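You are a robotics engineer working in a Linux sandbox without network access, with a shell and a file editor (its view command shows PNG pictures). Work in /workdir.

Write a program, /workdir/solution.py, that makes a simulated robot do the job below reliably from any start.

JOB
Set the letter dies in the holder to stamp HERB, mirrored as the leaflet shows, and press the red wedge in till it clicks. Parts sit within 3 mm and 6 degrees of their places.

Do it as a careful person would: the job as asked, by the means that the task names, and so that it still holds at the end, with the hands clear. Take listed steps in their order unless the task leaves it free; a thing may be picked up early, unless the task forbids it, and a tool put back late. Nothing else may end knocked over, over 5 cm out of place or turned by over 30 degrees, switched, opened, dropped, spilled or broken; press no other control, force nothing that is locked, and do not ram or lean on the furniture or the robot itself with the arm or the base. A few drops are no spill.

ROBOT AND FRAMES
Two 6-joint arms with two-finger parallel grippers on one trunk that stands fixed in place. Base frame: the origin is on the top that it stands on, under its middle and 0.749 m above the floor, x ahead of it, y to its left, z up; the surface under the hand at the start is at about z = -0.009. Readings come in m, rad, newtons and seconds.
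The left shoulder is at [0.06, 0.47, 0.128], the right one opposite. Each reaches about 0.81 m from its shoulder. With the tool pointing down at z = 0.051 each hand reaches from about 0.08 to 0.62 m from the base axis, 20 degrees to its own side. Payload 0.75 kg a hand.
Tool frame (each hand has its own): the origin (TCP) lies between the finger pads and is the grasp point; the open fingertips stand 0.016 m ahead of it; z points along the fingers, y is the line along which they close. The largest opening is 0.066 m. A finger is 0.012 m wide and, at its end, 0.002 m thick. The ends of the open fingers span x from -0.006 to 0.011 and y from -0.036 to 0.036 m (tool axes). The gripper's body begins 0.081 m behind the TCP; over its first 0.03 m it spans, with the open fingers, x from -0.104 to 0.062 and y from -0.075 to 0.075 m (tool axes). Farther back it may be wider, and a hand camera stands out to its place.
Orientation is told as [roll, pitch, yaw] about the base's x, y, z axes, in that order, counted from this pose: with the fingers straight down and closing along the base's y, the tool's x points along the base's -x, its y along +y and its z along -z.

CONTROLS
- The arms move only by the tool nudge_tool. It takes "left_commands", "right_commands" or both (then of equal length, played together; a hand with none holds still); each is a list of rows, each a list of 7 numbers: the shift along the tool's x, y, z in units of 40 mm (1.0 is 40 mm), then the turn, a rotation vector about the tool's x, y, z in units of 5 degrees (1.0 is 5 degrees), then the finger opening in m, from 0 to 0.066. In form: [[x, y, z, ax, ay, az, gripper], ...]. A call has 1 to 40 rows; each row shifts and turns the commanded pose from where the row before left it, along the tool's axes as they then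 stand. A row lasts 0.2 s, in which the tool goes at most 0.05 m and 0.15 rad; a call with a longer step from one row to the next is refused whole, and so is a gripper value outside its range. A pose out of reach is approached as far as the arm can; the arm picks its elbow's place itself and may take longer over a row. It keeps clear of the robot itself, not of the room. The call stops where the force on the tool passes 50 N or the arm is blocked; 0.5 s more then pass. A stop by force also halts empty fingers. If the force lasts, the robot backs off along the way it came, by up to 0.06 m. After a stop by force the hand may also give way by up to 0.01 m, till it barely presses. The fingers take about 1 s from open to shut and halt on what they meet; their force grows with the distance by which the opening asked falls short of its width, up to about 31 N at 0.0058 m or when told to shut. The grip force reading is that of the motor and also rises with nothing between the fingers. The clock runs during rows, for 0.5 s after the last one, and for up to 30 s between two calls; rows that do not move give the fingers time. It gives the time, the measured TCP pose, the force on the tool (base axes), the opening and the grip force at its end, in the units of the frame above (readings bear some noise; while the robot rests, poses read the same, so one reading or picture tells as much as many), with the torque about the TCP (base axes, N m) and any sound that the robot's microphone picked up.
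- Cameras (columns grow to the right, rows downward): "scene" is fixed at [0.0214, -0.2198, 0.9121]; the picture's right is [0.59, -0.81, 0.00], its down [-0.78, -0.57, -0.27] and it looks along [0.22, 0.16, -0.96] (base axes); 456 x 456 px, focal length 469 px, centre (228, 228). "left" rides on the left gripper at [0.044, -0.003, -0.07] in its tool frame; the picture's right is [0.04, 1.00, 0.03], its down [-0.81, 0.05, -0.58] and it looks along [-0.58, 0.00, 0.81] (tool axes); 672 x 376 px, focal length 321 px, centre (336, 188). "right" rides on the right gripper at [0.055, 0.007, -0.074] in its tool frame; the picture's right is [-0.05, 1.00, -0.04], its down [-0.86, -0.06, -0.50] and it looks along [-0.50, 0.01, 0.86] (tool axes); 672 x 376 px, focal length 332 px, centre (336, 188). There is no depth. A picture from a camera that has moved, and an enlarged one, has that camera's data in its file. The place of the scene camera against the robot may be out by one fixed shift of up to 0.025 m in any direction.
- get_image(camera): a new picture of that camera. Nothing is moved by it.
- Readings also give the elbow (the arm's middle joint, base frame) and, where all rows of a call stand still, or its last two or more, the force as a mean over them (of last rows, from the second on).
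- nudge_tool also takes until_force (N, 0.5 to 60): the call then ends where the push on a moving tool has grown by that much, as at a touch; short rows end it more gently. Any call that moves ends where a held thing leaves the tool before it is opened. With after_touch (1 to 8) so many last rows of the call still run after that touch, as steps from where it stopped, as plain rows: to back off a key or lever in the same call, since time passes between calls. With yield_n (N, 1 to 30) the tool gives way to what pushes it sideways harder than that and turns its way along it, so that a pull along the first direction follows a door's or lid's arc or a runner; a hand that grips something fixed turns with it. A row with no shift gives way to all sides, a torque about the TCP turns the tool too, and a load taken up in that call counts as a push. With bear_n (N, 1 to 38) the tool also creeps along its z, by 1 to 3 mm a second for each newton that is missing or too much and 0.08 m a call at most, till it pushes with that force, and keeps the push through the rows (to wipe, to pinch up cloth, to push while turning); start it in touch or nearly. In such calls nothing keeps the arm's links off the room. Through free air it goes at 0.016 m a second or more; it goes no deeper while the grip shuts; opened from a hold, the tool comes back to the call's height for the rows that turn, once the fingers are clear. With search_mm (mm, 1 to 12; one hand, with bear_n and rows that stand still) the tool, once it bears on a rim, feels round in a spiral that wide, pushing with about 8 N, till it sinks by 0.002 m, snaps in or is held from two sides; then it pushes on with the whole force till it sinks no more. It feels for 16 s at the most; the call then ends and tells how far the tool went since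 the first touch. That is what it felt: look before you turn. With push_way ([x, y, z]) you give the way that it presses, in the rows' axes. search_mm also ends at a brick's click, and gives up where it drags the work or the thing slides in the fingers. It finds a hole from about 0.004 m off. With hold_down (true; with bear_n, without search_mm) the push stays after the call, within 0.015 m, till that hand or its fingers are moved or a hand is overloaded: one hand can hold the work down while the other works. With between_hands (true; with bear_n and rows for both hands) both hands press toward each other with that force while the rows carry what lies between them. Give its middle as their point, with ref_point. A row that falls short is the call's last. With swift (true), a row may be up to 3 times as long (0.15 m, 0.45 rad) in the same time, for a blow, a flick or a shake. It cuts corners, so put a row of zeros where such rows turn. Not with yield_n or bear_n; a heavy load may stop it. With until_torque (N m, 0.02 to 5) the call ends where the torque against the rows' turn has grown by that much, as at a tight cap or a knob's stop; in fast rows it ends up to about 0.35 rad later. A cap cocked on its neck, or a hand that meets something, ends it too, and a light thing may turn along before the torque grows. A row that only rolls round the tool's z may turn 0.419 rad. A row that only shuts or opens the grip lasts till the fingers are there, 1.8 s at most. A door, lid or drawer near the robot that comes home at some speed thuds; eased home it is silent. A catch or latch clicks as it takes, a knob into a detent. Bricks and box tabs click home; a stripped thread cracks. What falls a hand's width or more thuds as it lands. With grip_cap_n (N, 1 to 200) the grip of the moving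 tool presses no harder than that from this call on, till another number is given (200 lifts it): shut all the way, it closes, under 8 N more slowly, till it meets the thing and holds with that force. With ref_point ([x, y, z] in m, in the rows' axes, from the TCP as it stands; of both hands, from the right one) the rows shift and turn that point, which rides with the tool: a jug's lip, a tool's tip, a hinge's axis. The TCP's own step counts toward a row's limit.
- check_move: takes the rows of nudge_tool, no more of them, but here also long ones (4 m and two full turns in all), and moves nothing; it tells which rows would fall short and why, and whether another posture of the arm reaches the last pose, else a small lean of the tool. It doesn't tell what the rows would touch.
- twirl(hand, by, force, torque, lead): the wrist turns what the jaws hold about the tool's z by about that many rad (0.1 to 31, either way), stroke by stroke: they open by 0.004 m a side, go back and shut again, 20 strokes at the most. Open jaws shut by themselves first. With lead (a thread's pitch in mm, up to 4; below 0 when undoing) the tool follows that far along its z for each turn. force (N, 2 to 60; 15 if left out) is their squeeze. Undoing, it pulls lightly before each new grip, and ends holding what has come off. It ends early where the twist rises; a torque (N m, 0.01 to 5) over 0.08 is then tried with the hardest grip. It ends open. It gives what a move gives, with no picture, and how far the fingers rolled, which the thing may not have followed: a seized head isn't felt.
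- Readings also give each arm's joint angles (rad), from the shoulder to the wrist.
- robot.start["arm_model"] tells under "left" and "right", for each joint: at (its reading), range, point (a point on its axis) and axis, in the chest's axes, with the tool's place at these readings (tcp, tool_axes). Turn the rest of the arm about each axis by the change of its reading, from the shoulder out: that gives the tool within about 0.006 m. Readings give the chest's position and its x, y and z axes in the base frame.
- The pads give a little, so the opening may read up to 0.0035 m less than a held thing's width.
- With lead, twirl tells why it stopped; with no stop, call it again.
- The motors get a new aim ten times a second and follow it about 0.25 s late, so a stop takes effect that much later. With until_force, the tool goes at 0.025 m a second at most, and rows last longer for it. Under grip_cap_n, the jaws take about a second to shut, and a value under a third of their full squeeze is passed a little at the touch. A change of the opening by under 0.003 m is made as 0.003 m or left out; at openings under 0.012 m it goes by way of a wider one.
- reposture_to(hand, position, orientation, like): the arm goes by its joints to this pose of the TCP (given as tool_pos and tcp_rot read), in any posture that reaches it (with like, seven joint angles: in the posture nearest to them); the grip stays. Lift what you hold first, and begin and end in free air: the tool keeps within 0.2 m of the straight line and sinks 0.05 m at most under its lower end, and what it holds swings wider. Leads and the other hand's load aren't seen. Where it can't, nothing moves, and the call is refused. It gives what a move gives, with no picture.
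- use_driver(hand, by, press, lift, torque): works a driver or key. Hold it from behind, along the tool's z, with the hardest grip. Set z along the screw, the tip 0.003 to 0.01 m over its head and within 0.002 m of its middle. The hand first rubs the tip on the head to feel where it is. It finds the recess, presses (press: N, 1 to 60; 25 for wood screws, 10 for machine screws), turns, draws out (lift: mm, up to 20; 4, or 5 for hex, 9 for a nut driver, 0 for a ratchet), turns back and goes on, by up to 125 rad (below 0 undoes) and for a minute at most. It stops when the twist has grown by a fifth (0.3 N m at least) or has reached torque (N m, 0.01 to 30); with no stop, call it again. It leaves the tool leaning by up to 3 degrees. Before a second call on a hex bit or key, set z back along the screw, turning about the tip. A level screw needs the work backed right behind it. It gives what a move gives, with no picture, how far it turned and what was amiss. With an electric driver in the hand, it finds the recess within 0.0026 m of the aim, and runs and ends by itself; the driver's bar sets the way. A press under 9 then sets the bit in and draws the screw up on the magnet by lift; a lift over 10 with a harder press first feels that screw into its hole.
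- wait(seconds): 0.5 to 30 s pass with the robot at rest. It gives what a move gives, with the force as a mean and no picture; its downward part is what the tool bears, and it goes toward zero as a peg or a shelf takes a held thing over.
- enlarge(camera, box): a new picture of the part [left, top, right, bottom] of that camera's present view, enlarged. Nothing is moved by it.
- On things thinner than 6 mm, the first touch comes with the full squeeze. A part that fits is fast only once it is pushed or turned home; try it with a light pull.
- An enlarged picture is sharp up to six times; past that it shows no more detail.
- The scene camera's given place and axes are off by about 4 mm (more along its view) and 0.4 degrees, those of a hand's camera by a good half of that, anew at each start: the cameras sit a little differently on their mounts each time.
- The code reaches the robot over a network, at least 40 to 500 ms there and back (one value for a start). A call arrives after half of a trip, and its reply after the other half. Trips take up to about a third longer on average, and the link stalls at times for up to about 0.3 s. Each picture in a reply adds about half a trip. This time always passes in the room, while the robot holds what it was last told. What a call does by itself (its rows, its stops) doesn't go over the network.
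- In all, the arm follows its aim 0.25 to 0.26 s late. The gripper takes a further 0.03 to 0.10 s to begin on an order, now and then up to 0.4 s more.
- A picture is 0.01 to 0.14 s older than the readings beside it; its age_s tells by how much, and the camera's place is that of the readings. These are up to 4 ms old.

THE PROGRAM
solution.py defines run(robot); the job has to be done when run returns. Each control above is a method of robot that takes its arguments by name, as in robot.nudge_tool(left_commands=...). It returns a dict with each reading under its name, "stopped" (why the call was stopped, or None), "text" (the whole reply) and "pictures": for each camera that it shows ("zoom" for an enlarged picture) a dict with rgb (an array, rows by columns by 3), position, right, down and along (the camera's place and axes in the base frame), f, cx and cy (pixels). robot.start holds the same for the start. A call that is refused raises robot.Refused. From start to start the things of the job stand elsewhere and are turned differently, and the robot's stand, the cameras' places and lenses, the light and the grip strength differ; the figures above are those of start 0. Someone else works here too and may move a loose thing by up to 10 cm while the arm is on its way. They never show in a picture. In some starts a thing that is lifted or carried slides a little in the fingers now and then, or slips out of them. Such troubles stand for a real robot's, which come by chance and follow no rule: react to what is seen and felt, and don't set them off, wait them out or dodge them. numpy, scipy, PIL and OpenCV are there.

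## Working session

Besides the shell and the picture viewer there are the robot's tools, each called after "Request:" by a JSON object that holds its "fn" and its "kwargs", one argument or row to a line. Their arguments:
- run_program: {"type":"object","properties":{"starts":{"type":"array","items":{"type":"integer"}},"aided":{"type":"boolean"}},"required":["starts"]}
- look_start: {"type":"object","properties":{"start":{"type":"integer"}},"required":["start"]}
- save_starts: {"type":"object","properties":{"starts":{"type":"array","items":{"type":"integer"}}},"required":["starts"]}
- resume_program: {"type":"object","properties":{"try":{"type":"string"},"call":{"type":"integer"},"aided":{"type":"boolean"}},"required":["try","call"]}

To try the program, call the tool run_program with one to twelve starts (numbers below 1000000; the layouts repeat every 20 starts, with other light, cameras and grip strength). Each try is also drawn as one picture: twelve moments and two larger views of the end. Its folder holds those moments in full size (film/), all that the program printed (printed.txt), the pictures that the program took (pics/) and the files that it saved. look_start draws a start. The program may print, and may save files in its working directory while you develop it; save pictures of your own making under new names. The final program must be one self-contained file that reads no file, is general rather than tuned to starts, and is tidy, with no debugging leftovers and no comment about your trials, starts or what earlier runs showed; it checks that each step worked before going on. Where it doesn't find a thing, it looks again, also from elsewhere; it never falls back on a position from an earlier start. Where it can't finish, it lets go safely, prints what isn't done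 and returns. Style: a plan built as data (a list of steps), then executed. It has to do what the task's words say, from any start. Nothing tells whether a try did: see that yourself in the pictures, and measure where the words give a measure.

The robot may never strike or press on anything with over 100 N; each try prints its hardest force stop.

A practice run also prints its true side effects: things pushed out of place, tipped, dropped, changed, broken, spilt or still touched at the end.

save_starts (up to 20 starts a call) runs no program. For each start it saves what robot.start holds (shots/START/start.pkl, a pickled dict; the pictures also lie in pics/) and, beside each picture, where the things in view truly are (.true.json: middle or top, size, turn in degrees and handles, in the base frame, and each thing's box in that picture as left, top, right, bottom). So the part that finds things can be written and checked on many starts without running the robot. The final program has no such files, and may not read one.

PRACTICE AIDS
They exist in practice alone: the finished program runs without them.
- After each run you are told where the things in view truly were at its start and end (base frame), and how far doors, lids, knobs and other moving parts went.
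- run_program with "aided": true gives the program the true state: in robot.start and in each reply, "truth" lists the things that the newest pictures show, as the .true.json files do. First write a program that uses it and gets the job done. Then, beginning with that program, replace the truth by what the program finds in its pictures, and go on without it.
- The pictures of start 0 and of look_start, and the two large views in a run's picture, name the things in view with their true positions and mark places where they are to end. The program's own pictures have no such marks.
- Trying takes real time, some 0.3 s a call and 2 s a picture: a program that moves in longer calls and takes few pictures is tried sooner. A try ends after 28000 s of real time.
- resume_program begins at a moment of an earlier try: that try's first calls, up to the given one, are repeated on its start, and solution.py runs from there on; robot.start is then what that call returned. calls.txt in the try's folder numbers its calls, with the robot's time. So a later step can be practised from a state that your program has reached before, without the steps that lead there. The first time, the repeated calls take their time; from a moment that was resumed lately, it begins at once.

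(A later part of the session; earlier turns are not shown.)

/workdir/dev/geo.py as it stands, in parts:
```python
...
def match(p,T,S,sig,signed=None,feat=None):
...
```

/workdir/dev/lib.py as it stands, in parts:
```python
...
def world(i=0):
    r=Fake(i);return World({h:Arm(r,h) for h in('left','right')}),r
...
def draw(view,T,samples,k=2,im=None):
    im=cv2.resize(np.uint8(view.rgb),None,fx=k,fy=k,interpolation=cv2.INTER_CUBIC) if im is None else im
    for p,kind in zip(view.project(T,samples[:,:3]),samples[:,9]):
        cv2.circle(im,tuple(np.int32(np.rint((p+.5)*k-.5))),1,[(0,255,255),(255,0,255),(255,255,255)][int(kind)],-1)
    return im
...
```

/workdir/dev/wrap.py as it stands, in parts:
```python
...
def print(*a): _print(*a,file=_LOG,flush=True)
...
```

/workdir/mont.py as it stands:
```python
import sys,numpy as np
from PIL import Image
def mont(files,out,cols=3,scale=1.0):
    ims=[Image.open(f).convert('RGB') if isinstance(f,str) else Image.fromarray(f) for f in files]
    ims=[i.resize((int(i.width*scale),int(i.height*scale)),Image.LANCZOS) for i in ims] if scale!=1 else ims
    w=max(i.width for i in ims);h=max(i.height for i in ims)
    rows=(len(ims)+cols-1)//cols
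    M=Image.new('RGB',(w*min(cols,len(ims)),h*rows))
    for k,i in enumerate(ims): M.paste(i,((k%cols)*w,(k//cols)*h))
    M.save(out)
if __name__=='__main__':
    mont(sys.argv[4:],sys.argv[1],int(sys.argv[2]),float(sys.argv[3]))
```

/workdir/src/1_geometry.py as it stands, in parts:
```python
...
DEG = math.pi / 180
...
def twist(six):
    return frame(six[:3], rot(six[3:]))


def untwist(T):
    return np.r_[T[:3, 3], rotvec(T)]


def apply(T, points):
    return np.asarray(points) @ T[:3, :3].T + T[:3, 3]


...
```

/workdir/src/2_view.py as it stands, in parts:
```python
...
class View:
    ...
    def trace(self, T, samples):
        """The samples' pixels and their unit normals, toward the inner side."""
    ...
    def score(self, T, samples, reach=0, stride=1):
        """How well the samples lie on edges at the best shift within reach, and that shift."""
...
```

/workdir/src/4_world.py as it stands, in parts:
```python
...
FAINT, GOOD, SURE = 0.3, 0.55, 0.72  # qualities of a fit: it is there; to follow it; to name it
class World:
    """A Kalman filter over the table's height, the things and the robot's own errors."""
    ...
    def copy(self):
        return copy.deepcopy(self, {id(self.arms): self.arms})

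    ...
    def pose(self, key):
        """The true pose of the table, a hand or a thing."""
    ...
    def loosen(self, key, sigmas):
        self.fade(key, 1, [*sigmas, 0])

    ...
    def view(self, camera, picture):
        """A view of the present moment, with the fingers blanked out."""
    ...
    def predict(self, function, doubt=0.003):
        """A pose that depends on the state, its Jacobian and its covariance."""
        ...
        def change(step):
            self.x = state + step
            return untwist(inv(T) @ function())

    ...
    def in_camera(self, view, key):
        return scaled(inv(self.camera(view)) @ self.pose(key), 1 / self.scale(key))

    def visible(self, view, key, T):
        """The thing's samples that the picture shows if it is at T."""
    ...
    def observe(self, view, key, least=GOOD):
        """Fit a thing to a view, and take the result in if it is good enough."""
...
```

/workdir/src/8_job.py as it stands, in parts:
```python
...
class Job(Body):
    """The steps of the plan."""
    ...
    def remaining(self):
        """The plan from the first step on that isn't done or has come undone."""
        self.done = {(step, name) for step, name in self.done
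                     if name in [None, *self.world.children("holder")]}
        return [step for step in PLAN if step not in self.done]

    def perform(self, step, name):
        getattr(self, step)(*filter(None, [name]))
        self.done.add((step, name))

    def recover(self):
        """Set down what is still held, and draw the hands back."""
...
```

View /workdir/runs/015_start10/film.png

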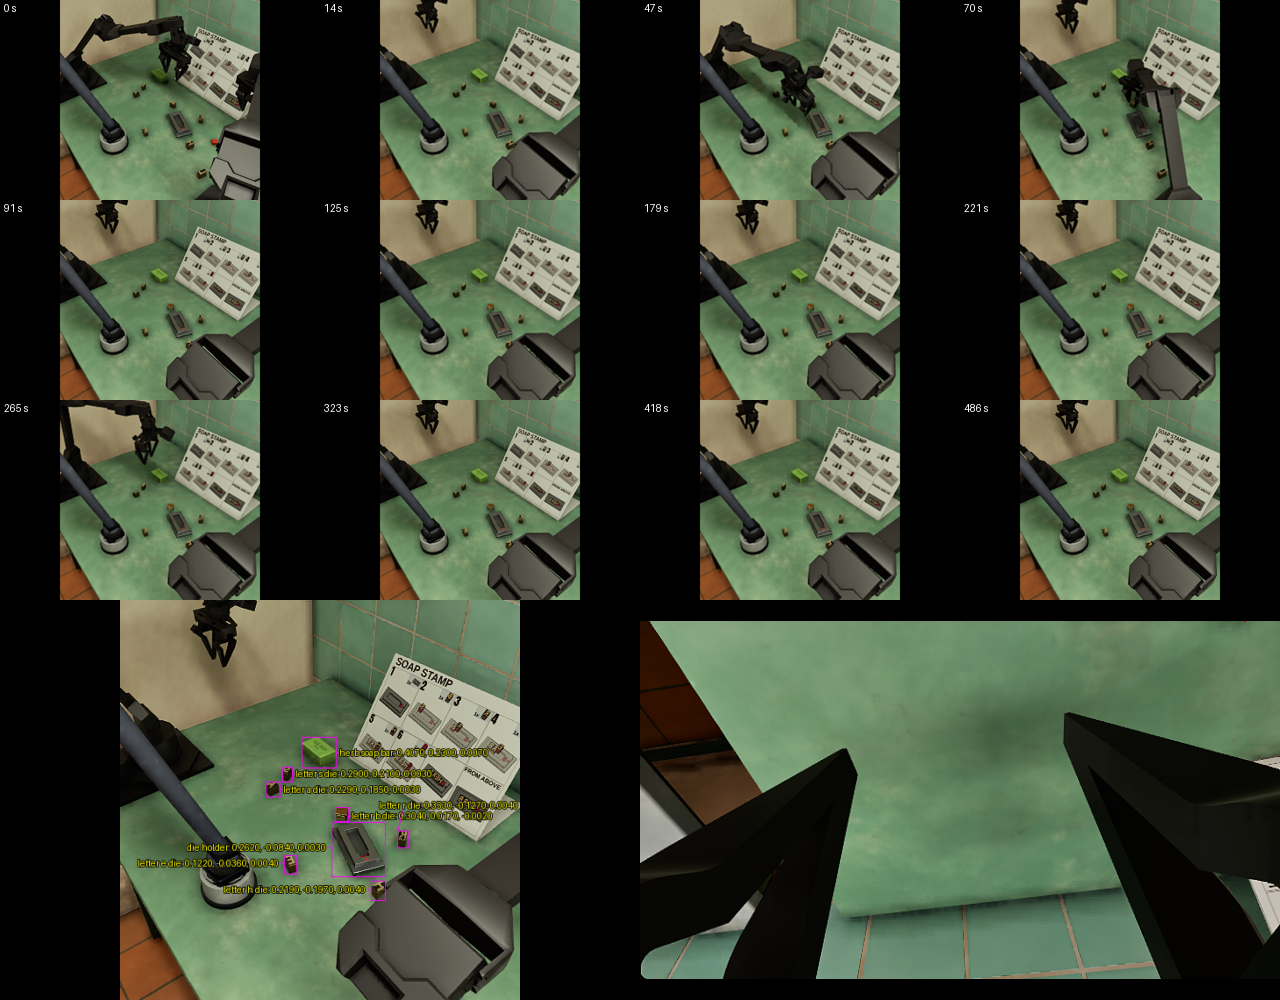

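```bash
cd /workdir && cat dev/show.py dev/lib.py; sed -n 178,197p runs/015_start10/log.txt | cut -c1-170; python dev/show.py 015_start10 -91 99 -98 -56
```

```text
exec(open('dev/lib.py').read())
L=pickle.load(open(glob.glob('runs/'+sys.argv[1])[0]+'/data.pkl','rb'));ims=[]
for n in map(int,sys.argv[2:]):
    p=list(L['calls'][abs(n)-1][2]['pictures'].values())[0];v=View('x',p);im=p['rgb'].copy()
    for key,(m,_,q,T,S) in {f[1]:f for f in L['fits'] if f[0]==n}.items(): draw(v,T,S,1,im)
    cv2.putText(im,str(n),(5,20),0,.6,(255,255,0));ims.append(im)
mont(ims,'pics/a.png',2)
import sys,json,pickle,glob,time;sys.path.insert(0,'/workdir')
exec(''.join(open(f).read() for f in sorted(glob.glob('/workdir/src/[1-8]*.py'))))
from mont import mont
np.set_printoptions(precision=2,suppress=True,linewidth=200)
class Fake:
    def __init__(s,i): s.start=pickle.load(open(f'/workdir/shots/{i}/start.pkl','rb'))
def world(i=0):
    r=Fake(i);return World({h:Arm(r,h) for h in('left','right')}),r
TN={n:f'letter {n.lower()} die' for n in 'BREHASL'};TN.update(wedge='locking wedge',holder='die holder')
def draw(view,T,samples,k=2,im=None):
    im=cv2.resize(np.uint8(view.rgb),None,fx=k,fy=k,interpolation=cv2.INTER_CUBIC) if im is None else im
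    for p,kind in zip(view.project(T,samples[:,:3]),samples[:,9]):
        cv2.circle(im,tuple(np.int32(np.rint((p+.5)*k-.5))),1,[(0,255,255),(255,0,255),(255,255,255)][int(kind)],-1)
    return im
def truth(i):
    out={}
    for f in glob.glob(f'/workdir/shots/{i%20}/pics/*.true.json'):
        d=json.load(open(f))
        for t in [v for v in d.values() if isinstance(v,list)][0]: out[t['name']]=t
    return out
   89 fit s H 0.43 [ 0.3 -0.1 -0.3 -0.0 -0.0 -0.0] 
   89 fit s S 0.16 [ 0.9 -2.3 -1.7 -0.0 -0.0  0.2] 
   89 fit s wedge -0.56 [-0.1 -0.0  0.0  0.1  0.0 -0.0] 
   89 fit s L -0.60 [-0.1 -0.0 -0.1  0.0  0.0 -0.1] 
>> scan []
  = identify B 0.27 [151.8 368.1] up[1.0 0.0 0.0]
  = identify B 0.81 [308.3  19.5] up[1.0 0.0 0.0]
  = identify B 0.29 [  71.4 -265.6] up[0.0 1.0 0.0]
  = identify B 0.35 [ 216.4 -424.7] up[1.0 0.0 0.0]
  = identify B 0.41 [ 181.5 -424.0] up[-0.0  0.0 -1.0]
  = identify B 0.38 [ 179.6 -424.4] up[-0.0  0.0 -1.0]
   95 fit s B 0.81 [ 1.0  0.2 -0.8 -0.1 -0.1 -0.0] 
>> pick ['B']
  = choose_grasp left y[0.0 1.0 0.0] z[-0.7  0.0 -0.7]
97 l travel<pick 41 F [-0.7  1.0  2.4] w39.9   [332.3  43.6  27.5] 
   99 fit l B -0.16 [1.8 0.1 0.1 0.4 0.2 0.1] 
!! TROUBLE in pick B is not where it should be
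!! TROUBLE in insert B is not where it should be
Trouble: B is not where it should be
>> recover []
```

View /workdir/pics/a.png

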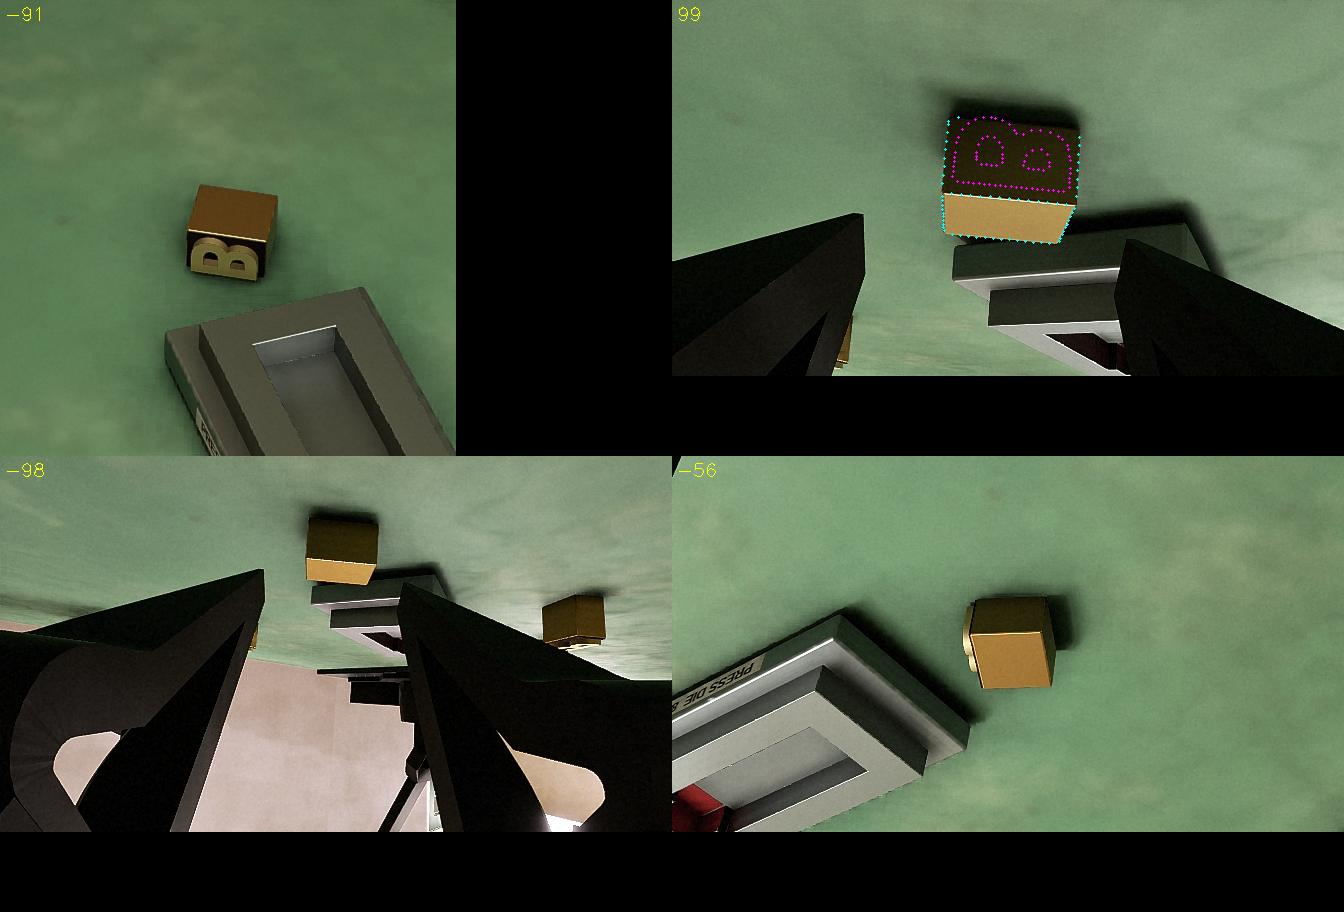

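```bash
cd /workdir && awk '/>> insert/{f=1} f' runs/015_start13/log.txt | cut -c1-175 | head -75
```

```text
>> insert ['B']
>> pick ['B']
  = choose_grasp left y[-0.0 -1.0 -0.0] z[ 0.3  0.0 -1.0]
23 l travel<pick 23 F [-0.5 -1.2  3.8] w39.0   [122.1 109.4  55.0] 
   25 fit l B 0.92 [ 2.7  1.4 -2.1  0.1  0.1  0.4] 
26 l settle<pick 8 F [ 0.6 -1.4  3.6] w39.0   [110.9 105.0  26.0] 
   27 fit l B 0.91 [-0.6 -0.2 -0.3 -0.0  0.7  0.0] 
28 l settle<pick 6 F [ 0.5 -1.0  3.4] w39.0   [105.9 105.0  10.2] 
29 l settle<pick 3 F [-0.6  4.0  2.0] w39.0   [105.6 104.9   8.8] 
30 l grip<pick 4 F [-1.5  3.5  1.2] w25.7   [105.4 104.8   8.9] 
31 l pick<insert 8 F [ 0.7 -0.1 -6.2] w25.7  ('B',) [  24.9 -276.0   12.3    0.5    0.0  -39.6]  TRUE mid[  25.8 -277.6   12.5] -39.0 1
   32 fit l B 0.93 [-1.6 -0.5 -0.0 -0.2  2.7  0.1] rel[  23.5 -275.5   12.2    1.2    2.4  -39.4] TRUE mid[  25.8 -277.6   12.5] -39.0 1
  = choose_target seat [340.7 -39.3   7.7] up[ 0.0 -0.0  1.0]
>> set_in ['B']
33 l travel<set_in 16 F [ 1.6 -0.1  2.4] w25.7  ('B',) [ 4.7  2.6 40.2  6.4  0.0 -0.4]  TRUE mid[ 7.2  1.3 34.5] 1.0 9
   34 fit l holder 0.90 [-2.4  1.1  1.2  0.2  0.2 -0.0] 
35 l settle<set_in 4 F [0.4 1.2 2.1] w25.7  ('B',) [ 5.6  2.0 34.6  6.1  0.1 -0.5]  TRUE mid[ 5.9  1.5 29.4] 0.0 9
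36 l settle<set_in 6 F [-0.8  1.1  1.7] w25.7  ('B',) [ 3.4  1.5 16.5  6.2  0.3  0.1]  TRUE mid[ 5.1  0.9 11.4] 1.0 9
   37 fit l holder 0.94 [-0.7 -0.4 -0.5 -0.1  0.1  0.2] 
38 l settle<set_in 3 F [-2.9  4.0  1.5] w25.7  ('B',) [ 3.6  2.0 16.1  6.1  0.3  0.2]  TRUE mid[ 3.6  1.1 11.4] 1.0 9
39 l feel<set_in 4 F [-4.3  6.0 -3.0] w25.7  ('B',) [ 3.5  1.5 16.1  6.0  0.3  0.3]  TRUE mid[ 4.2  0.3 10.4] 1.0 9
40 l feel<set_in 5 F [-5.5  9.3  6.5] w25.7  ('B',) [ 3.7  3.2 15.8  6.4  0.2  0.1]  TRUE mid[ 4.4  1.7 10.4] 1.0 9
41 l feel<set_in 6 F [ 2.6 -4.4 -2.4] w25.7  ('B',) [ 3.9  2.9 15.7  6.4  0.6  0.0]  TRUE mid[ 4.4  1.7 10.4] 1.0 9
42 l feel<set_in 6 F [-4.9  7.0  7.8] w25.7  ('B',) [ 3.7  3.7 15.7  6.5  0.8 -0.0]  TRUE mid[ 3.8  2.5 10.4] 1.0 9
43 l feel<set_in 7 F [  9.2 -15.0  -3.3] w25.7  ('B',) [ 3.3 -0.6 14.5  6.6  0.6  0.2]  TRUE mid[ 3.3 -1.7  9.4] 1.0 9
44 l feel<set_in 7 F [-2.5  3.6  5.2] w25.7  ('B',) [2.6 0.4 9.4 6.5 0.8 0.2]  TRUE mid[ 2.7 -0.9  4.4] 1.0 10
45 l feel<set_in 6 F [ 10.6 -15.9  -4.1] w25.7  ('B',) [ 2.3 -0.1  9.7  6.5  1.1  0.0]  TRUE mid[ 2.7 -0.9  4.4] 1.0 10
46 l feel<set_in 4 F [  8.6 -13.4   1.2] w25.7  ('B',) [2.2 0.4 9.1 7.5 0.7 0.6]  TRUE mid[ 2.7 -0.9  4.4] 1.0 10
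47 l feel<set_in 5 F [ 3.3 -5.5 -6.7] w25.7  ('B',) [ 1.2 -1.6 10.2  7.0  1.0  0.3]  TRUE mid[ 1.8 -0.9  5.4] 1.0 10
48 l feel<set_in 6 F [ 1.3 -2.3  3.0] w25.7  ('B',) [ 1.0 -1.5  9.6  6.8  0.8  0.5]  TRUE mid[ 1.8 -0.9  4.4] 1.0 10
49 l set_in<insert 11 F [ 1.0 -0.9 -5.6] w25.7  ('B',) [ 2.7 -1.5 29.8  6.8  0.7  0.3]  TRUE mid[ 2.6 -0.4 24.4] 1.0 10
   50 fit l holder 0.97 [-0.5 -0.9  0.6 -0.1  0.0  0.8] 
51 l settle<set_in 6 F [-7.8 11.3 -1.0] w25.7  ('B',) [ 5.4  3.9 37.1  6.4 -0.0 -0.0]  TRUE mid[ 4.7  3.6 32.4] 1.0 9
52 l settle<set_in 6 F [ 0.5 -1.7  3.1] w25.7  ('B',) [ 3.9  2.3 18.9  6.5  0.1  0.1]  TRUE mid[ 3.7  1.6 14.4] 1.0 9
   53 fit l holder 0.97 [-0.1 -0.1  0.2  0.1  0.0  0.3] 
54 l settle<set_in 3 F [-4.3  5.8  0.8] w25.7  ('B',) [ 4.0  1.5 15.2  5.9  0.2 -0.1]  TRUE mid[ 4.2  0.8 10.4] 1.0 9
55 l feel<set_in 5 F [ 3.9 -6.3 -2.2] w25.7  ('B',) [ 2.2  1.6 15.5  5.9  0.7  0.1]  TRUE mid[ 1.4  1.3 10.4] 1.0 9
56 l feel<set_in 6 F [-2.5  4.5  6.1] w25.7  ('B',) [ 2.2  3.8 15.1  6.4  0.7  0.2]  TRUE mid[ 2.5  3.2 11.4] 1.0 10
57 l feel<set_in 6 F [  7.9 -13.2  -3.5] w25.7  ('B',) [ 2.3  3.5 16.2  6.4  0.7  0.2]  TRUE mid[ 2.5  3.2 11.4] 1.0 10
58 l feel<set_in 6 F [-4.2  5.8  5.7] w25.7  ('B',) [ 1.7  4.6 15.2  6.6  0.6  0.1]  TRUE mid[ 1.9  4.1 11.4] 1.0 10
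59 l feel<set_in 7 F [  7.7 -13.2  -2.0] w25.7  ('B',) [ 1.4 -0.7 16.0  6.6  0.2  0.3]  TRUE mid[ 1.0 -1.5 11.4] 2.0 9
60 l feel<set_in 7 F [-6.1 10.4  5.3] w25.7  ('B',) [ 1.9 -0.2  8.6  6.1  0.1  0.1]  TRUE mid[ 1.8 -0.9  4.4] 1.0 9
61 l feel<set_in 6 F [ 3.7 -7.0 -6.5] w25.7  ('B',) [ 1.9 -0.6  8.5  5.9  0.0  0.1]  TRUE mid[ 1.8 -0.4  4.4] 0.0 9
62 l feel<set_in 4 F [  9.2 -13.8  -1.6] w25.7  ('B',) [ 1.5 -0.1  8.1  7.1 -0.3  0.5]  TRUE mid[ 1.0 -1.0  3.4] 0.0 9
63 l feel<set_in 5 F [ 5.9 -8.7 -6.5] w25.7  ('B',) [ 0.5 -2.8  8.5  6.4 -0.3  0.4]  TRUE mid[ 1.5 -1.3  4.4] 0.0 9
64 l feel<set_in 6 F [-5.2  7.9  2.8] w25.7  ('B',) [ 0.4 -2.5  8.3  5.9 -0.8  0.4]  TRUE mid[ 1.5 -1.3  3.4] 0.0 9
65 l set_in<insert 11 F [ 1.4 -0.7 -5.2] w25.7  ('B',) [ 0.1 -3.3 31.8  6.1 -0.7  0.4]  TRUE mid[ 1.5 -1.3 26.4] 0.0 9
   66 fit l holder 0.93 [-0.8 -1.9  0.1 -0.2  0.0  1.2] 
67 l settle<set_in 6 F [-7.5 12.1 -2.2] w25.7  ('B',) [ 6.3  1.3 34.1  6.3 -0.2 -0.4]  TRUE mid[ 7.1  1.3 29.4] 0.0 9
68 l settle<set_in 3 F [ 2.1 -1.8 -1.0] w25.7  ('B',) [ 3.5  3.3 34.4  6.5  0.5  0.4]  TRUE mid[ 4.6  3.2 29.4] 1.0 10
69 l settle<set_in 7 F [-0.7  0.6  1.1] w25.7  ('B',) [ 4.0  2.5 16.3  6.3  0.4  0.4]  TRUE mid[ 5.1  2.4 11.4] 1.0 10
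   70 fit l holder 0.96 [-0.5 -0.3 -0.0  0.2  0.0  0.5] 
71 l settle<set_in 5 F [ 2.7 -4.4 -2.2] w25.7  ('B',) [ 4.0  2.0 16.0  5.9  0.4 -0.1]  TRUE mid[ 4.8  1.0 11.4] 1.0 10
72 l feel<set_in 3 F [-4.0  4.2 -1.7] w25.7  ('B',) [ 3.7  1.6 16.1  5.9  0.5 -0.2]  TRUE mid[ 4.0  0.4 11.4] 1.0 10
73 l feel<set_in 5 F [-5.8  9.5  5.3] w25.7  ('B',) [ 4.0  2.5 15.7  5.8  0.6 -0.3]  TRUE mid[ 4.3  1.8 11.4] 1.0 10
74 l feel<set_in 6 F [ 1.2 -0.2 -3.9] w25.7  ('B',) [ 1.5  1.3 16.4  5.4  1.3 -0.3]  TRUE mid[ 1.8  0.1 11.4] 1.0 10
75 l feel<set_in 4 F [ 5.0 -8.1  3.5] w25.7  ('B',) [ 1.9  3.6 15.6  7.0  0.7  0.2]  TRUE mid[ 2.3  2.9 11.4] 1.0 10
76 l feel<set_in 6 F [ 0.9 -0.7 -4.3] w25.7  ('B',) [ 1.9 -1.4 16.8  5.7  0.7 -0.0]  TRUE mid[ 2.1 -2.1 12.4] 1.0 10
77 l feel<set_in 7 F [ 4.3 -4.5  9.5] w25.7  ('B',) [2.3 0.2 8.4 6.4 0.0 0.4]  TRUE mid[ 2.9 -1.5  4.4] 1.0 9
78 l feel<set_in 7 F [ 2.1 -6.4 -7.1] w25.7  ('B',) [ 1.2 -0.4 10.1  6.0  0.1  0.1]  TRUE mid[ 1.5 -1.3  5.4] 1.0 9
79 l feel<set_in 6 F [-3.9  6.6  1.4] w25.7  ('B',) [ 1.1 -0.3  8.2  5.6 -0.2  0.1]  TRUE mid[ 1.5 -1.3  3.4] 1.0 9
80 l feel<set_in 7 F [ 11.2 -16.8  -5.3] w25.7  ('B',) [-0.0 -2.7 10.7  6.7 -1.2  0.8]  TRUE mid[ 0.7 -1.3  5.4] 1.0 9
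81 l feel<set_in 6 F [-1.8  3.0  2.9] w25.7  ('B',) [-0.1 -2.1  8.8  6.3 -1.6  0.6]  TRUE mid[ 0.7 -1.3  4.4] 1.0 8
82 l set_in<insert 11 F [ 0.7 -0.5 -5.1] w25.7  ('B',) [ 0.4 -1.5 35.0  6.4 -1.6  0.6]  TRUE mid[ 1.5 -0.7 30.4] 1.0 8
   83 fit l holder 0.96 [-0.5 -1.5 -0.0 -0.1 -0.0  1.1] 
84 l settle<set_in 6 F [-6.6 11.1 -2.3] w25.7  ('B',) [ 5.6  2.0 35.3  6.3 -0.2 -0.2]  TRUE mid[ 6.3  1.1 30.4] 1.0 9
85 l settle<set_in 7 F [-0.3 -0.3  2.4] w25.7  ('B',) [ 4.3  1.9 15.6  5.9  0.3 -0.0]  TRUE mid[ 4.9  1.4 11.4] 1.0 9
   86 fit l holder 0.97 [-0.4  0.0  0.2  0.2  0.0  0.4] 
87 l settle<set_in 5 F [  7.0 -11.8  -2.5] w25.7  ('B',) [ 3.5  1.6 15.3  6.1  0.2  0.2]  TRUE mid[ 4.0  0.9 10.4] 2.0 10
88 l feel<set_in 3 F [ 2.6 -4.4 -3.1] w25.7  ('B',) [ 3.5  1.6 15.3  6.1  0.2  0.2]  TRUE mid[ 4.0  0.9 10.4] 2.0 10
89 l feel<set_in 6 F [-7.2 10.7  8.0] w25.7  ('B',) [ 3.6  2.2 15.2  6.2  0.2  0.2]  TRUE mid[ 4.0  0.9 10.4] 2.0 10
90 l feel<set_in 6 F [ 0.4 -1.3 -4.2] w25.7  ('B',) [ 1.8  2.4 15.4  6.1  0.8  0.1]  TRUE mid[ 1.8  0.6 11.4] 2.0 10
91 l feel<set_in 6 F [-6.4 10.9  7.4] w25.7  ('B',) [ 1.5  3.4 15.5  6.3  0.7  0.1]  TRUE mid[ 2.1  2.0 11.4] 2.0 10
92 l feel<set_in 8 F [ 4.5 -9.4 -4.6] w25.7  ('B',) [ 2.5 -1.7 16.8  5.1  0.6 -0.4]  TRUE mid[ 2.6 -2.4 12.4] 1.0 9
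93 l feel<set_in 5 F [  7.4 -11.1   1.0] w25.7  ('B',) [ 1.5 -0.4  8.9  6.7 -0.0  0.3]  TRUE mid[ 2.1 -1.6  4.4] 2.0 10
```

```bash
cd /workdir && cat >> dev/lib.py <<'EOF'
class Stop(BaseException): pass
class Replay:
    class Refused(Exception): pass
    def __init__(s,run,upto):
        s.L=pickle.load(open(glob.glob('/workdir/runs/'+run)[0]+'/data.pkl','rb'));s.start=s.L['start'];s.n=0;s.upto=upto
    def __getattr__(s,k):
        def f(**kw):
            if s.n>=s.upto: raise Stop
            kk,kkw,o=s.L['calls'][s.n];s.n+=1
            assert kk==k,(s.n,kk,k)
            return o
        return f
def replay(run,upto):
    """job after `upto` calls (stopped when it asks for the next)"""
    r=Replay(run,upto);job=Job(r)
    try:
        while job.remaining():
            try: job.perform(*job.remaining()[0])
            except Trouble as t: print('trouble',r.n,t);job.recover()
    except Stop: pass
    return job,r
def pic(job,r,n):
    k,kw,o=r.L['calls'][n-1]
    return job.world.view(kw['camera'],list(o['pictures'].values())[0])
def six(T): return untwist(T)/[1,1,1,DEG,DEG,DEG]
EOF
cat > dev/t1.py <<'EOF'
exec(open('dev/lib.py').read())
ims=[]
for n in (32,34,37):
    job,r=replay('015_start13',n-1);w=job.world;v=pic(job,r,n)
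    print(n,six(inv(w.pose('left'))@w.pose('B')))
    for s in (0,1):
        c=w.copy();c.loosen('B',job.SLIP*s);T0=c.pose('B');f=c.observe(v,'B',-9);T=c.in_camera(v,'B')
        print('  ',s,f.quality,six(inv(T0)@c.pose('B')))
        ims.append(draw(v,T,c.visible(v,'B',T),2)[100:500,400:1000])
mont(ims,'pics/a.png',2)
EOF
python dev/t1.py
```

```text
32 [  1.42  -0.35  31.3  178.22   0.04  24.12]
   0 0.928038184390212 [-1.76 -0.08  0.01 -0.12  2.48  0.11]
   1 0.9322547579152252 [-1.61 -0.6   0.05 -0.48  2.99  0.13]
34 [  0.15   0.12  30.92 177.48  -0.18  27.74]
   0 0.8906673612735615 [ 0.69 -0.04 -1.6   0.07  1.73  0.05]
   1 0.885112341029668 [-2.73 -0.2  -3.06 -0.13  8.97 -0.  ]
37 [  0.13   0.14  31.02 177.49  -0.17  27.74]
   0 0.8772974737347972 [ 0.93 -0.78 -2.36 -0.03  2.21 -0.04]
   1 0.9089918989954269 [-0.64 -0.31 -4.44  0.17  4.97 -0.01]
```

View /workdir/pics/a.png

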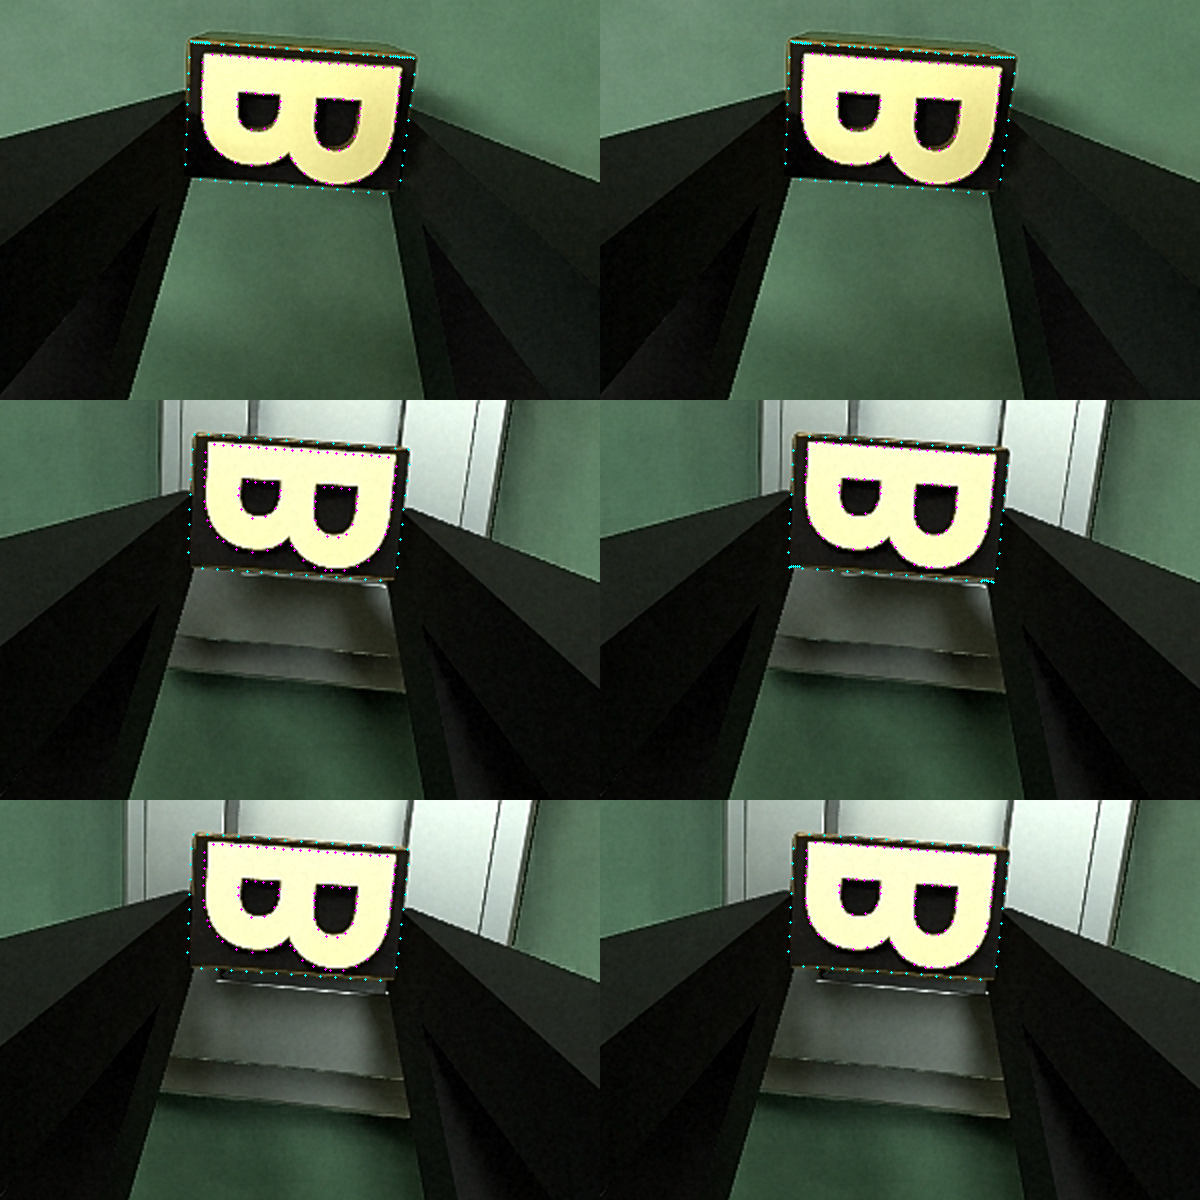

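```bash
cd /workdir && cp -r src src_015 && nproc && cat > dev/t2.py <<'EOF'
exec(open('dev/lib.py').read().replace('/workdir/src/','/workdir/src_015/'))
_t=World.track
def track(w,view,key,sig,least=GOOD):
    if w.things[key].parent in w.arms:
        c=w.copy();c.loosen(key,sig/20)
        T,H,prior=c.predict(lambda:c.in_camera(view,key));S=c.visible(view,key,T)
        q0=view.score(T,S)[0] if len(S) else 0
        f=c.observe(view,key,-9);p0,nn=view.trace(T,S);p1,_=view.trace(T@twist(f.change),S)
        d=w.copy();d.loosen(key,sig);T0=d.pose(key);g=d.observe(view,key,-9);p2,_=view.trace(T@twist(g.change),S)
        rms=lambda p:np.sqrt((((p-p0)*nn).sum(1)**2).mean())
        print(sys.argv[1],R[0].n,key,len(S),'q0 %.2f still %.2f d2 %.0f px %.2f | shifted %.2f px %.2f'%(q0,f.quality,f.change@np.linalg.solve(prior,f.change),rms(p1),g.quality,rms(p2)),six(inv(T0)@d.pose(key)))
    return _t(w,view,key,sig,least)
World.track=track
R=[];_i=Replay.__init__
def init(s,*a): _i(s,*a);R.append(s)
Replay.__init__=init
replay(sys.argv[1],999)
EOF
export OMP_NUM_THREADS=1 OPENBLAS_NUM_THREADS=1; for s in 1 4 7 9 11 13 14; do python dev/t2.py 015_start$s > /tmp/t2_$s.txt 2>&1 & done; wait; cat /tmp/t2_*.txt | grep -v "^trouble" | awk '{print $12, $0}' | sort -rn | cut -d' ' -f2- | head -40; cat /tmp/t2_*.txt | wc -l
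```

```text
2
015_start13 148 R 148 q0 0.07 still 0.61 d2 54 px 6.00 | shifted 0.76 px 6.00 [ 0.55 -0.38 -2.9  -0.54 -4.31  0.44]
015_start13 37 B 157 q0 0.16 still 0.88 d2 57 px 5.94 | shifted 0.91 px 5.88 [-0.64 -0.31 -4.43  0.17  4.98 -0.01]
015_start13 103 B 157 q0 0.08 still 0.90 d2 37 px 5.80 | shifted 0.88 px 6.27 [-2.49  0.05 -4.09  0.02  9.04  0.52]
015_start13 83 B 157 q0 0.11 still 0.92 d2 37 px 5.70 | shifted 0.89 px 6.18 [-2.39 -0.31 -3.7   0.    8.92  0.35]
015_start13 66 B 157 q0 0.13 still 0.90 d2 38 px 5.50 | shifted 0.91 px 5.59 [-1.28 -0.24 -3.91 -0.11  6.28  0.31]
015_start13 70 B 157 q0 0.20 still 0.92 d2 33 px 5.32 | shifted 0.91 px 5.63 [-1.9  -0.24 -3.61 -0.22  7.62  0.29]
015_start13 53 B 157 q0 0.18 still 0.91 d2 35 px 5.05 | shifted 0.91 px 5.30 [-1.79 -0.23 -3.64 -0.4   7.09  0.25]
015_start13 86 B 157 q0 0.24 still 0.92 d2 28 px 4.67 | shifted 0.90 px 5.41 [-2.49 -0.13 -3.38 -0.39  8.46  0.32]
015_start13 34 B 157 q0 0.18 still 0.90 d2 43 px 4.67 | shifted 0.88 px 5.50 [-2.72 -0.23 -3.12 -0.13  8.96 -0.01]
015_start13 50 B 157 q0 0.23 still 0.90 d2 36 px 4.58 | shifted 0.91 px 4.76 [-1.39 -0.05 -3.7  -0.37  5.83  0.24]
015_start4 228 wedge 108 q0 0.65 still 0.88 d2 38 px 3.92 | shifted 0.94 px 3.82 [-4.92  0.41 -0.12 -0.31  5.55  0.33]
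015_start7 148 H 166 q0 0.23 still 0.85 d2 31 px 3.70 | shifted 0.87 px 3.75 [ 0.8  -0.53 -1.83  0.04 -2.38 -0.07]
015_start7 68 R 148 q0 0.33 still 0.73 d2 18 px 3.58 | shifted 0.26 px 9.66 [  8.86  -0.06  -0.23  -0.26 -19.89   0.62]
015_start4 249 wedge 84 q0 0.04 still 0.33 d2 20 px 3.58 | shifted 0.11 px 5.69 [  5.21   0.39   4.29  -0.27 -16.12   0.12]
015_start7 82 R 117 q0 0.22 still 0.85 d2 7 px 3.37 | shifted 0.86 px 3.38 [ 0.25  0.08 -1.26  0.31 -1.58  0.1 ]
015_start7 72 R 148 q0 0.33 still 0.71 d2 14 px 3.29 | shifted 0.28 px 9.45 [  8.69   0.29   0.17   0.76 -19.57   0.63]
015_start4 146 H 166 q0 0.23 still 0.81 d2 19 px 3.23 | shifted 0.81 px 3.32 [ 0.52  0.5  -1.47  0.17 -2.07  0.08]
015_start7 202 wedge 108 q0 0.58 still 0.81 d2 15 px 3.06 | shifted 0.84 px 3.27 [-0.93  0.31  0.62 -0.04 -2.12 -0.25]
015_start4 160 H 158 q0 0.16 still 0.82 d2 13 px 3.06 | shifted 0.82 px 3.09 [ 0.67  0.29 -1.37  0.14 -2.24  0.12]
015_start7 206 wedge 108 q0 0.58 still 0.78 d2 14 px 3.02 | shifted 0.81 px 3.20 [-1.34  0.14  0.46 -0.02 -2.12 -0.13]
015_start4 150 H 166 q0 0.22 still 0.81 d2 17 px 2.98 | shifted 0.82 px 3.06 [ 0.74  0.64 -1.2   0.38 -2.01  0.21]
015_start4 131 E 136 q0 0.49 still 0.82 d2 8 px 2.79 | shifted 0.83 px 2.81 [ 0.36 -0.01 -1.19  0.42 -2.43  0.52]
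015_start4 272 wedge 84 q0 0.80 still 0.84 d2 12 px 2.78 | shifted 0.84 px 3.10 [ 0.56 -0.11 -1.66 -0.22 -3.81 -0.25]
015_start7 152 H 166 q0 0.49 still 0.73 d2 14 px 2.44 | shifted 0.74 px 2.48 [ 0.54 -0.24 -1.52 -0.09 -2.21  0.05]
015_start4 122 E 166 q0 0.54 still 0.76 d2 19 px 2.35 | shifted 0.76 px 4.18 [ 4.08  0.19 -1.51  0.14 -9.7   0.05]
015_start11 105 E 153 q0 0.53 still 0.69 d2 8 px 2.28 | shifted 0.70 px 2.32 [ 0.85 -0.18 -0.86  0.18 -0.64 -0.18]
015_start14 47 B 157 q0 0.56 still 0.84 d2 6 px 2.19 | shifted 0.84 px 2.23 [ 0.56  0.14  0.37 -0.12  0.16  0.06]
015_start7 161 H 158 q0 0.48 still 0.88 d2 10 px 2.10 | shifted 0.88 px 2.12 [ 0.35 -0.1  -1.39  0.24 -1.84  0.13]
015_start14 58 B 135 q0 0.57 still 0.81 d2 5 px 2.09 | shifted 0.82 px 2.17 [ 0.77  0.16  0.38 -0.41 -0.52 -0.03]
015_start14 147 H 166 q0 0.54 still 0.65 d2 9 px 1.96 | shifted 0.65 px 2.04 [ 0.42 -0.48 -0.05  0.21  0.19  0.37]
015_start11 94 E 153 q0 0.56 still 0.70 d2 11 px 1.90 | shifted 0.71 px 1.97 [ 0.6  -0.51 -0.64  0.13 -1.   -0.24]
015_start13 151 R 148 q0 0.11 still -0.41 d2 5 px 1.85 | shifted 0.80 px 6.58 [ 1.02 -0.15 -2.95 -0.58 -4.45  0.63]
015_start1 38 B 146 q0 0.61 still 0.82 d2 12 px 1.83 | shifted 0.82 px 1.89 [ 0.41 -0.64 -0.45 -0.11  0.17 -0.01]
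015_start13 123 B 144 q0 0.55 still 0.85 d2 5 px 1.79 | shifted 0.85 px 1.81 [ 0.54  0.22 -0.4  -0.07 -0.19  0.01]
015_start4 267 wedge 84 q0 0.89 still 0.89 d2 8 px 1.73 | shifted 0.90 px 1.88 [ 0.39  0.24 -1.84  0.26 -1.97 -0.01]
015_start14 50 B 157 q0 0.66 still 0.82 d2 4 px 1.63 | shifted 0.85 px 5.66 [ 4.51  0.14 -0.5  -0.38 -8.56  0.06]
015_start1 69 R 148 q0 0.77 still 0.89 d2 5 px 1.58 | shifted 0.89 px 1.62 [ 1.23 -0.08  0.04  0.3  -0.94 -0.27]
015_start14 118 E 153 q0 0.67 still 0.65 d2 4 px 1.57 | shifted 0.64 px 1.62 [ 0.65  0.03 -0.07 -0.13  0.1   0.12]
015_start11 193 wedge 108 q0 0.88 still 0.86 d2 8 px 1.57 | shifted 0.81 px 1.74 [-1.95  0.46  0.41  0.39  4.95  0.1 ]
015_start4 281 wedge 81 q0 0.84 still 0.61 d2 5 px 1.54 | shifted 0.84 px 2.43 [-4.56  0.25 -0.51 -0.38 11.29  0.07]
188
```

```bash
cd /workdir && cat > dev/slides.py <<'EOF'
import sys,glob,re,numpy as np
for d in sorted(glob.glob(f'/workdir/runs/{sys.argv[1]}_*')):
    last=None;k=0
    for l in open(d+'/log.txt'):
        if l.startswith('>> pick'): last=np.zeros(3);k=0
        m=re.match(r"(\d+) (.) (\S+) (\d+) .*\('(\w+)',\) \[(.*?)\]  TRUE mid\[(.*?)\] (\S+) (\d+)",l)
        if m and last is not None:
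            e=np.array(m[6].split(),float);t=np.array(m[7].split(),float)
            from scipy.spatial.transform import Rotation as R
            h=12.2 if m[5]=='wedge' else 14
            dz=t[2]-(e[2]+R.from_rotvec(np.radians(e[3:])).apply([0,0,h])[2]-h)
            if abs(dz-last[2])>(1.3 if k else 2): print(d[-12:],m[1],m[3],m[4],m[5],'k',k,'dz %.1f'%(dz-last[2]))
            last=np.array([0,0,dz]);k+=1
EOF
python dev/slides.py '01[45]'
```

```text
s/014_start0 96 travel<set_down 28 E k 3 dz -3.1
s/014_start0 154 grip<let_go 4 E k 12 dz -1.8
s/014_start0 169 settle<set_in 3 H k 2 dz 1.7
s/014_start0 224 grip<let_go 4 wedge k 12 dz -4.2
s/014_start2 108 travel<set_down 44 E k 1 dz 1.6
s/014_start2 128 settle<set_in 3 E k 2 dz 2.2
s/014_start2 167 grip<let_go 4 H k 12 dz -2.0
s/014_start2 186 travel<set_down 19 wedge k 1 dz 2.7
s/014_start2 188 settle<set_down 8 wedge k 2 dz -1.9
s/014_start2 205 travel<set_in 24 wedge k 1 dz 3.5
s/014_start2 207 settle<set_in 6 wedge k 2 dz -4.7
s/014_start2 210 settle<set_in 3 wedge k 4 dz 1.5
s/014_start2 275 travel<park 28 wedge k 63 dz 3.4
s/014_start2 277 travel<set_down 36 wedge k 64 dz -2.2
s/014_start2 284 grip<let_go 4 wedge k 70 dz -1.9
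s/014_start3 52 grip<let_go 4 B k 13 dz -2.1
s/014_start3 115 grip<let_go 4 E k 12 dz -2.0
s/014_start3 143 grip<let_go 4 H k 13 dz -2.4
s/014_start3 229 grip<let_go 4 wedge k 43 dz -5.1
s/014_start5 52 grip<let_go 4 B k 13 dz -3.0
s/014_start5 67 settle<set_in 4 R k 2 dz 1.7
s/014_start5 82 grip<let_go 4 R k 15 dz -2.1
s/014_start5 140 grip<let_go 4 H k 16 dz -3.0
s/014_start6 54 grip<let_go 4 B k 15 dz -2.0
s/014_start6 87 grip<let_go 4 R k 12 dz -2.0
s/014_start6 114 grip<let_go 4 E k 13 dz -2.1
s/014_start6 144 grip<let_go 4 H k 12 dz -3.0
s/014_start6 164 travel<set_in 47 wedge k 1 dz 1.8
s/014_start6 178 grip<let_go 4 wedge k 12 dz -1.5
s/014_start8 143 grip<let_go 4 H k 12 dz -1.9
s/015_start1 67 settle<set_in 4 R k 2 dz 2.0
s/015_start1 187 travel<set_in 43 wedge k 1 dz 1.7
s/015_start1 203 grip<let_go 4 wedge k 14 dz -1.9
/015_start10 39 pick<insert 8 B k 0 dz -27.7
/015_start11 44 settle<set_in 3 B k 4 dz -1.4
/015_start11 68 settle<set_in 4 R k 2 dz 1.7
/015_start11 93 travel<set_in 11 E k 1 dz -1.7
/015_start11 107 grip<let_go 4 E k 12 dz -1.8
/015_start11 121 travel<set_in 14 H k 1 dz -1.3
/015_start13 33 travel<set_in 16 B k 1 dz -5.8
/015_start13 56 feel<set_in 6 B k 20 dz 1.4
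/015_start13 104 settle<set_down 7 B k 61 dz -1.6
/015_start13 133 grip<let_go 4 B k 12 dz -2.9
/015_start13 147 travel<set_in 17 R k 1 dz -1.9
/015_start13 152 settle<set_in 8 R k 4 dz 3.6
/015_start13 190 grip<let_go 4 E k 13 dz -1.3
/015_start13 201 pick<insert 8 H k 0 dz -30.3
/015_start14 143 travel<set_in 13 H k 1 dz 1.5
/015_start14 179 settle<set_down 7 wedge k 2 dz 1.3
/015_start14 196 travel<set_down 37 wedge k 1 dz 1.3
/015_start14 198 settle<set_down 7 wedge k 2 dz -2.1
/015_start14 214 travel<set_in 19 wedge k 1 dz 1.5
s/015_start4 43 travel<set_in 19 B k 1 dz 1.8
s/015_start4 86 grip<let_go 4 R k 13 dz -3.2
s/015_start4 117 travel<set_in 26 E k 1 dz -2.0
s/015_start4 119 settle<set_in 4 E k 2 dz 1.7
s/015_start4 145 travel<set_in 16 H k 1 dz -4.7
s/015_start4 147 settle<set_in 4 H k 2 dz 2.4
s/015_start4 183 travel<set_down 12 wedge k 1 dz 2.0
s/015_start4 203 travel<set_down 30 wedge k 1 dz -76.4
s/015_start4 254 grip<let_go 4 wedge k 6 dz -2.0
s/015_start7 54 grip<let_go 4 B k 12 dz -3.4
s/015_start7 67 travel<set_in 45 R k 1 dz -2.1
s/015_start7 98 pick<insert 8 E k 0 dz -23.5
s/015_start7 134 grip<let_go 4 E k 12 dz -1.4
s/015_start7 153 settle<set_in 3 H k 5 dz -1.3
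s/015_start7 181 travel<set_down 18 wedge k 1 dz 2.6
s/015_start9 89 pick<insert 9 E k 0 dz -33.5
```

```bash
cd /workdir && ls runs | tr '\n' ' '; ls runs/014_start5; for d in runs/01[0-4]_*; do echo $d $(grep -c '>> pick' $d/log.txt 2>/dev/null) $(grep -c 'left the tool' $d/log.txt 2>/dev/null) $(grep '^Trouble' $d/log.txt 2>/dev/null | tr '\n' ';' | cut -c1-150); done
```

```text
002_start1 003_start1 004_start1 005_start1 006_start12 006_start5 006_start7 007_start4 008_start20 008_start21 008_start22 008_start23 008_start24 008_start25 008_start26 008_start27 008_start28 008_start29 009_start5 010_start5 011_start5 012_start5 013_start2 013_start5 014_start0 014_start2 014_start3 014_start5 014_start6 014_start8 015_start1 015_start10 015_start11 015_start13 015_start14 015_start4 015_start7 015_start9 calls.txt
data.pkl
film
film.png
log.txt
pics
printed.txt
solution.py
runs/010_start5
runs/011_start5
runs/012_start5 6 0
runs/013_start2 7 0
runs/013_start5 10 0 Trouble: wedge doesn't enter the holder;Trouble: the left hand is held up;Trouble: E doesn't go down into the holder;Trouble: the left hand is held up
runs/014_start0 8 0 Trouble: E is not in the fingers as it should be;Trouble: E is not in the fingers as it should be;Trouble: wedge is not where it should be;
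runs/014_start2 9 0 Trouble: E is not where it should be;Trouble: wedge doesn't enter the holder;
runs/014_start3 7 0 Trouble: E is not where it should be;
runs/014_start5 6 0
runs/014_start6 5 0
runs/014_start8 7 0 Trouble: R is not where it should be;
```

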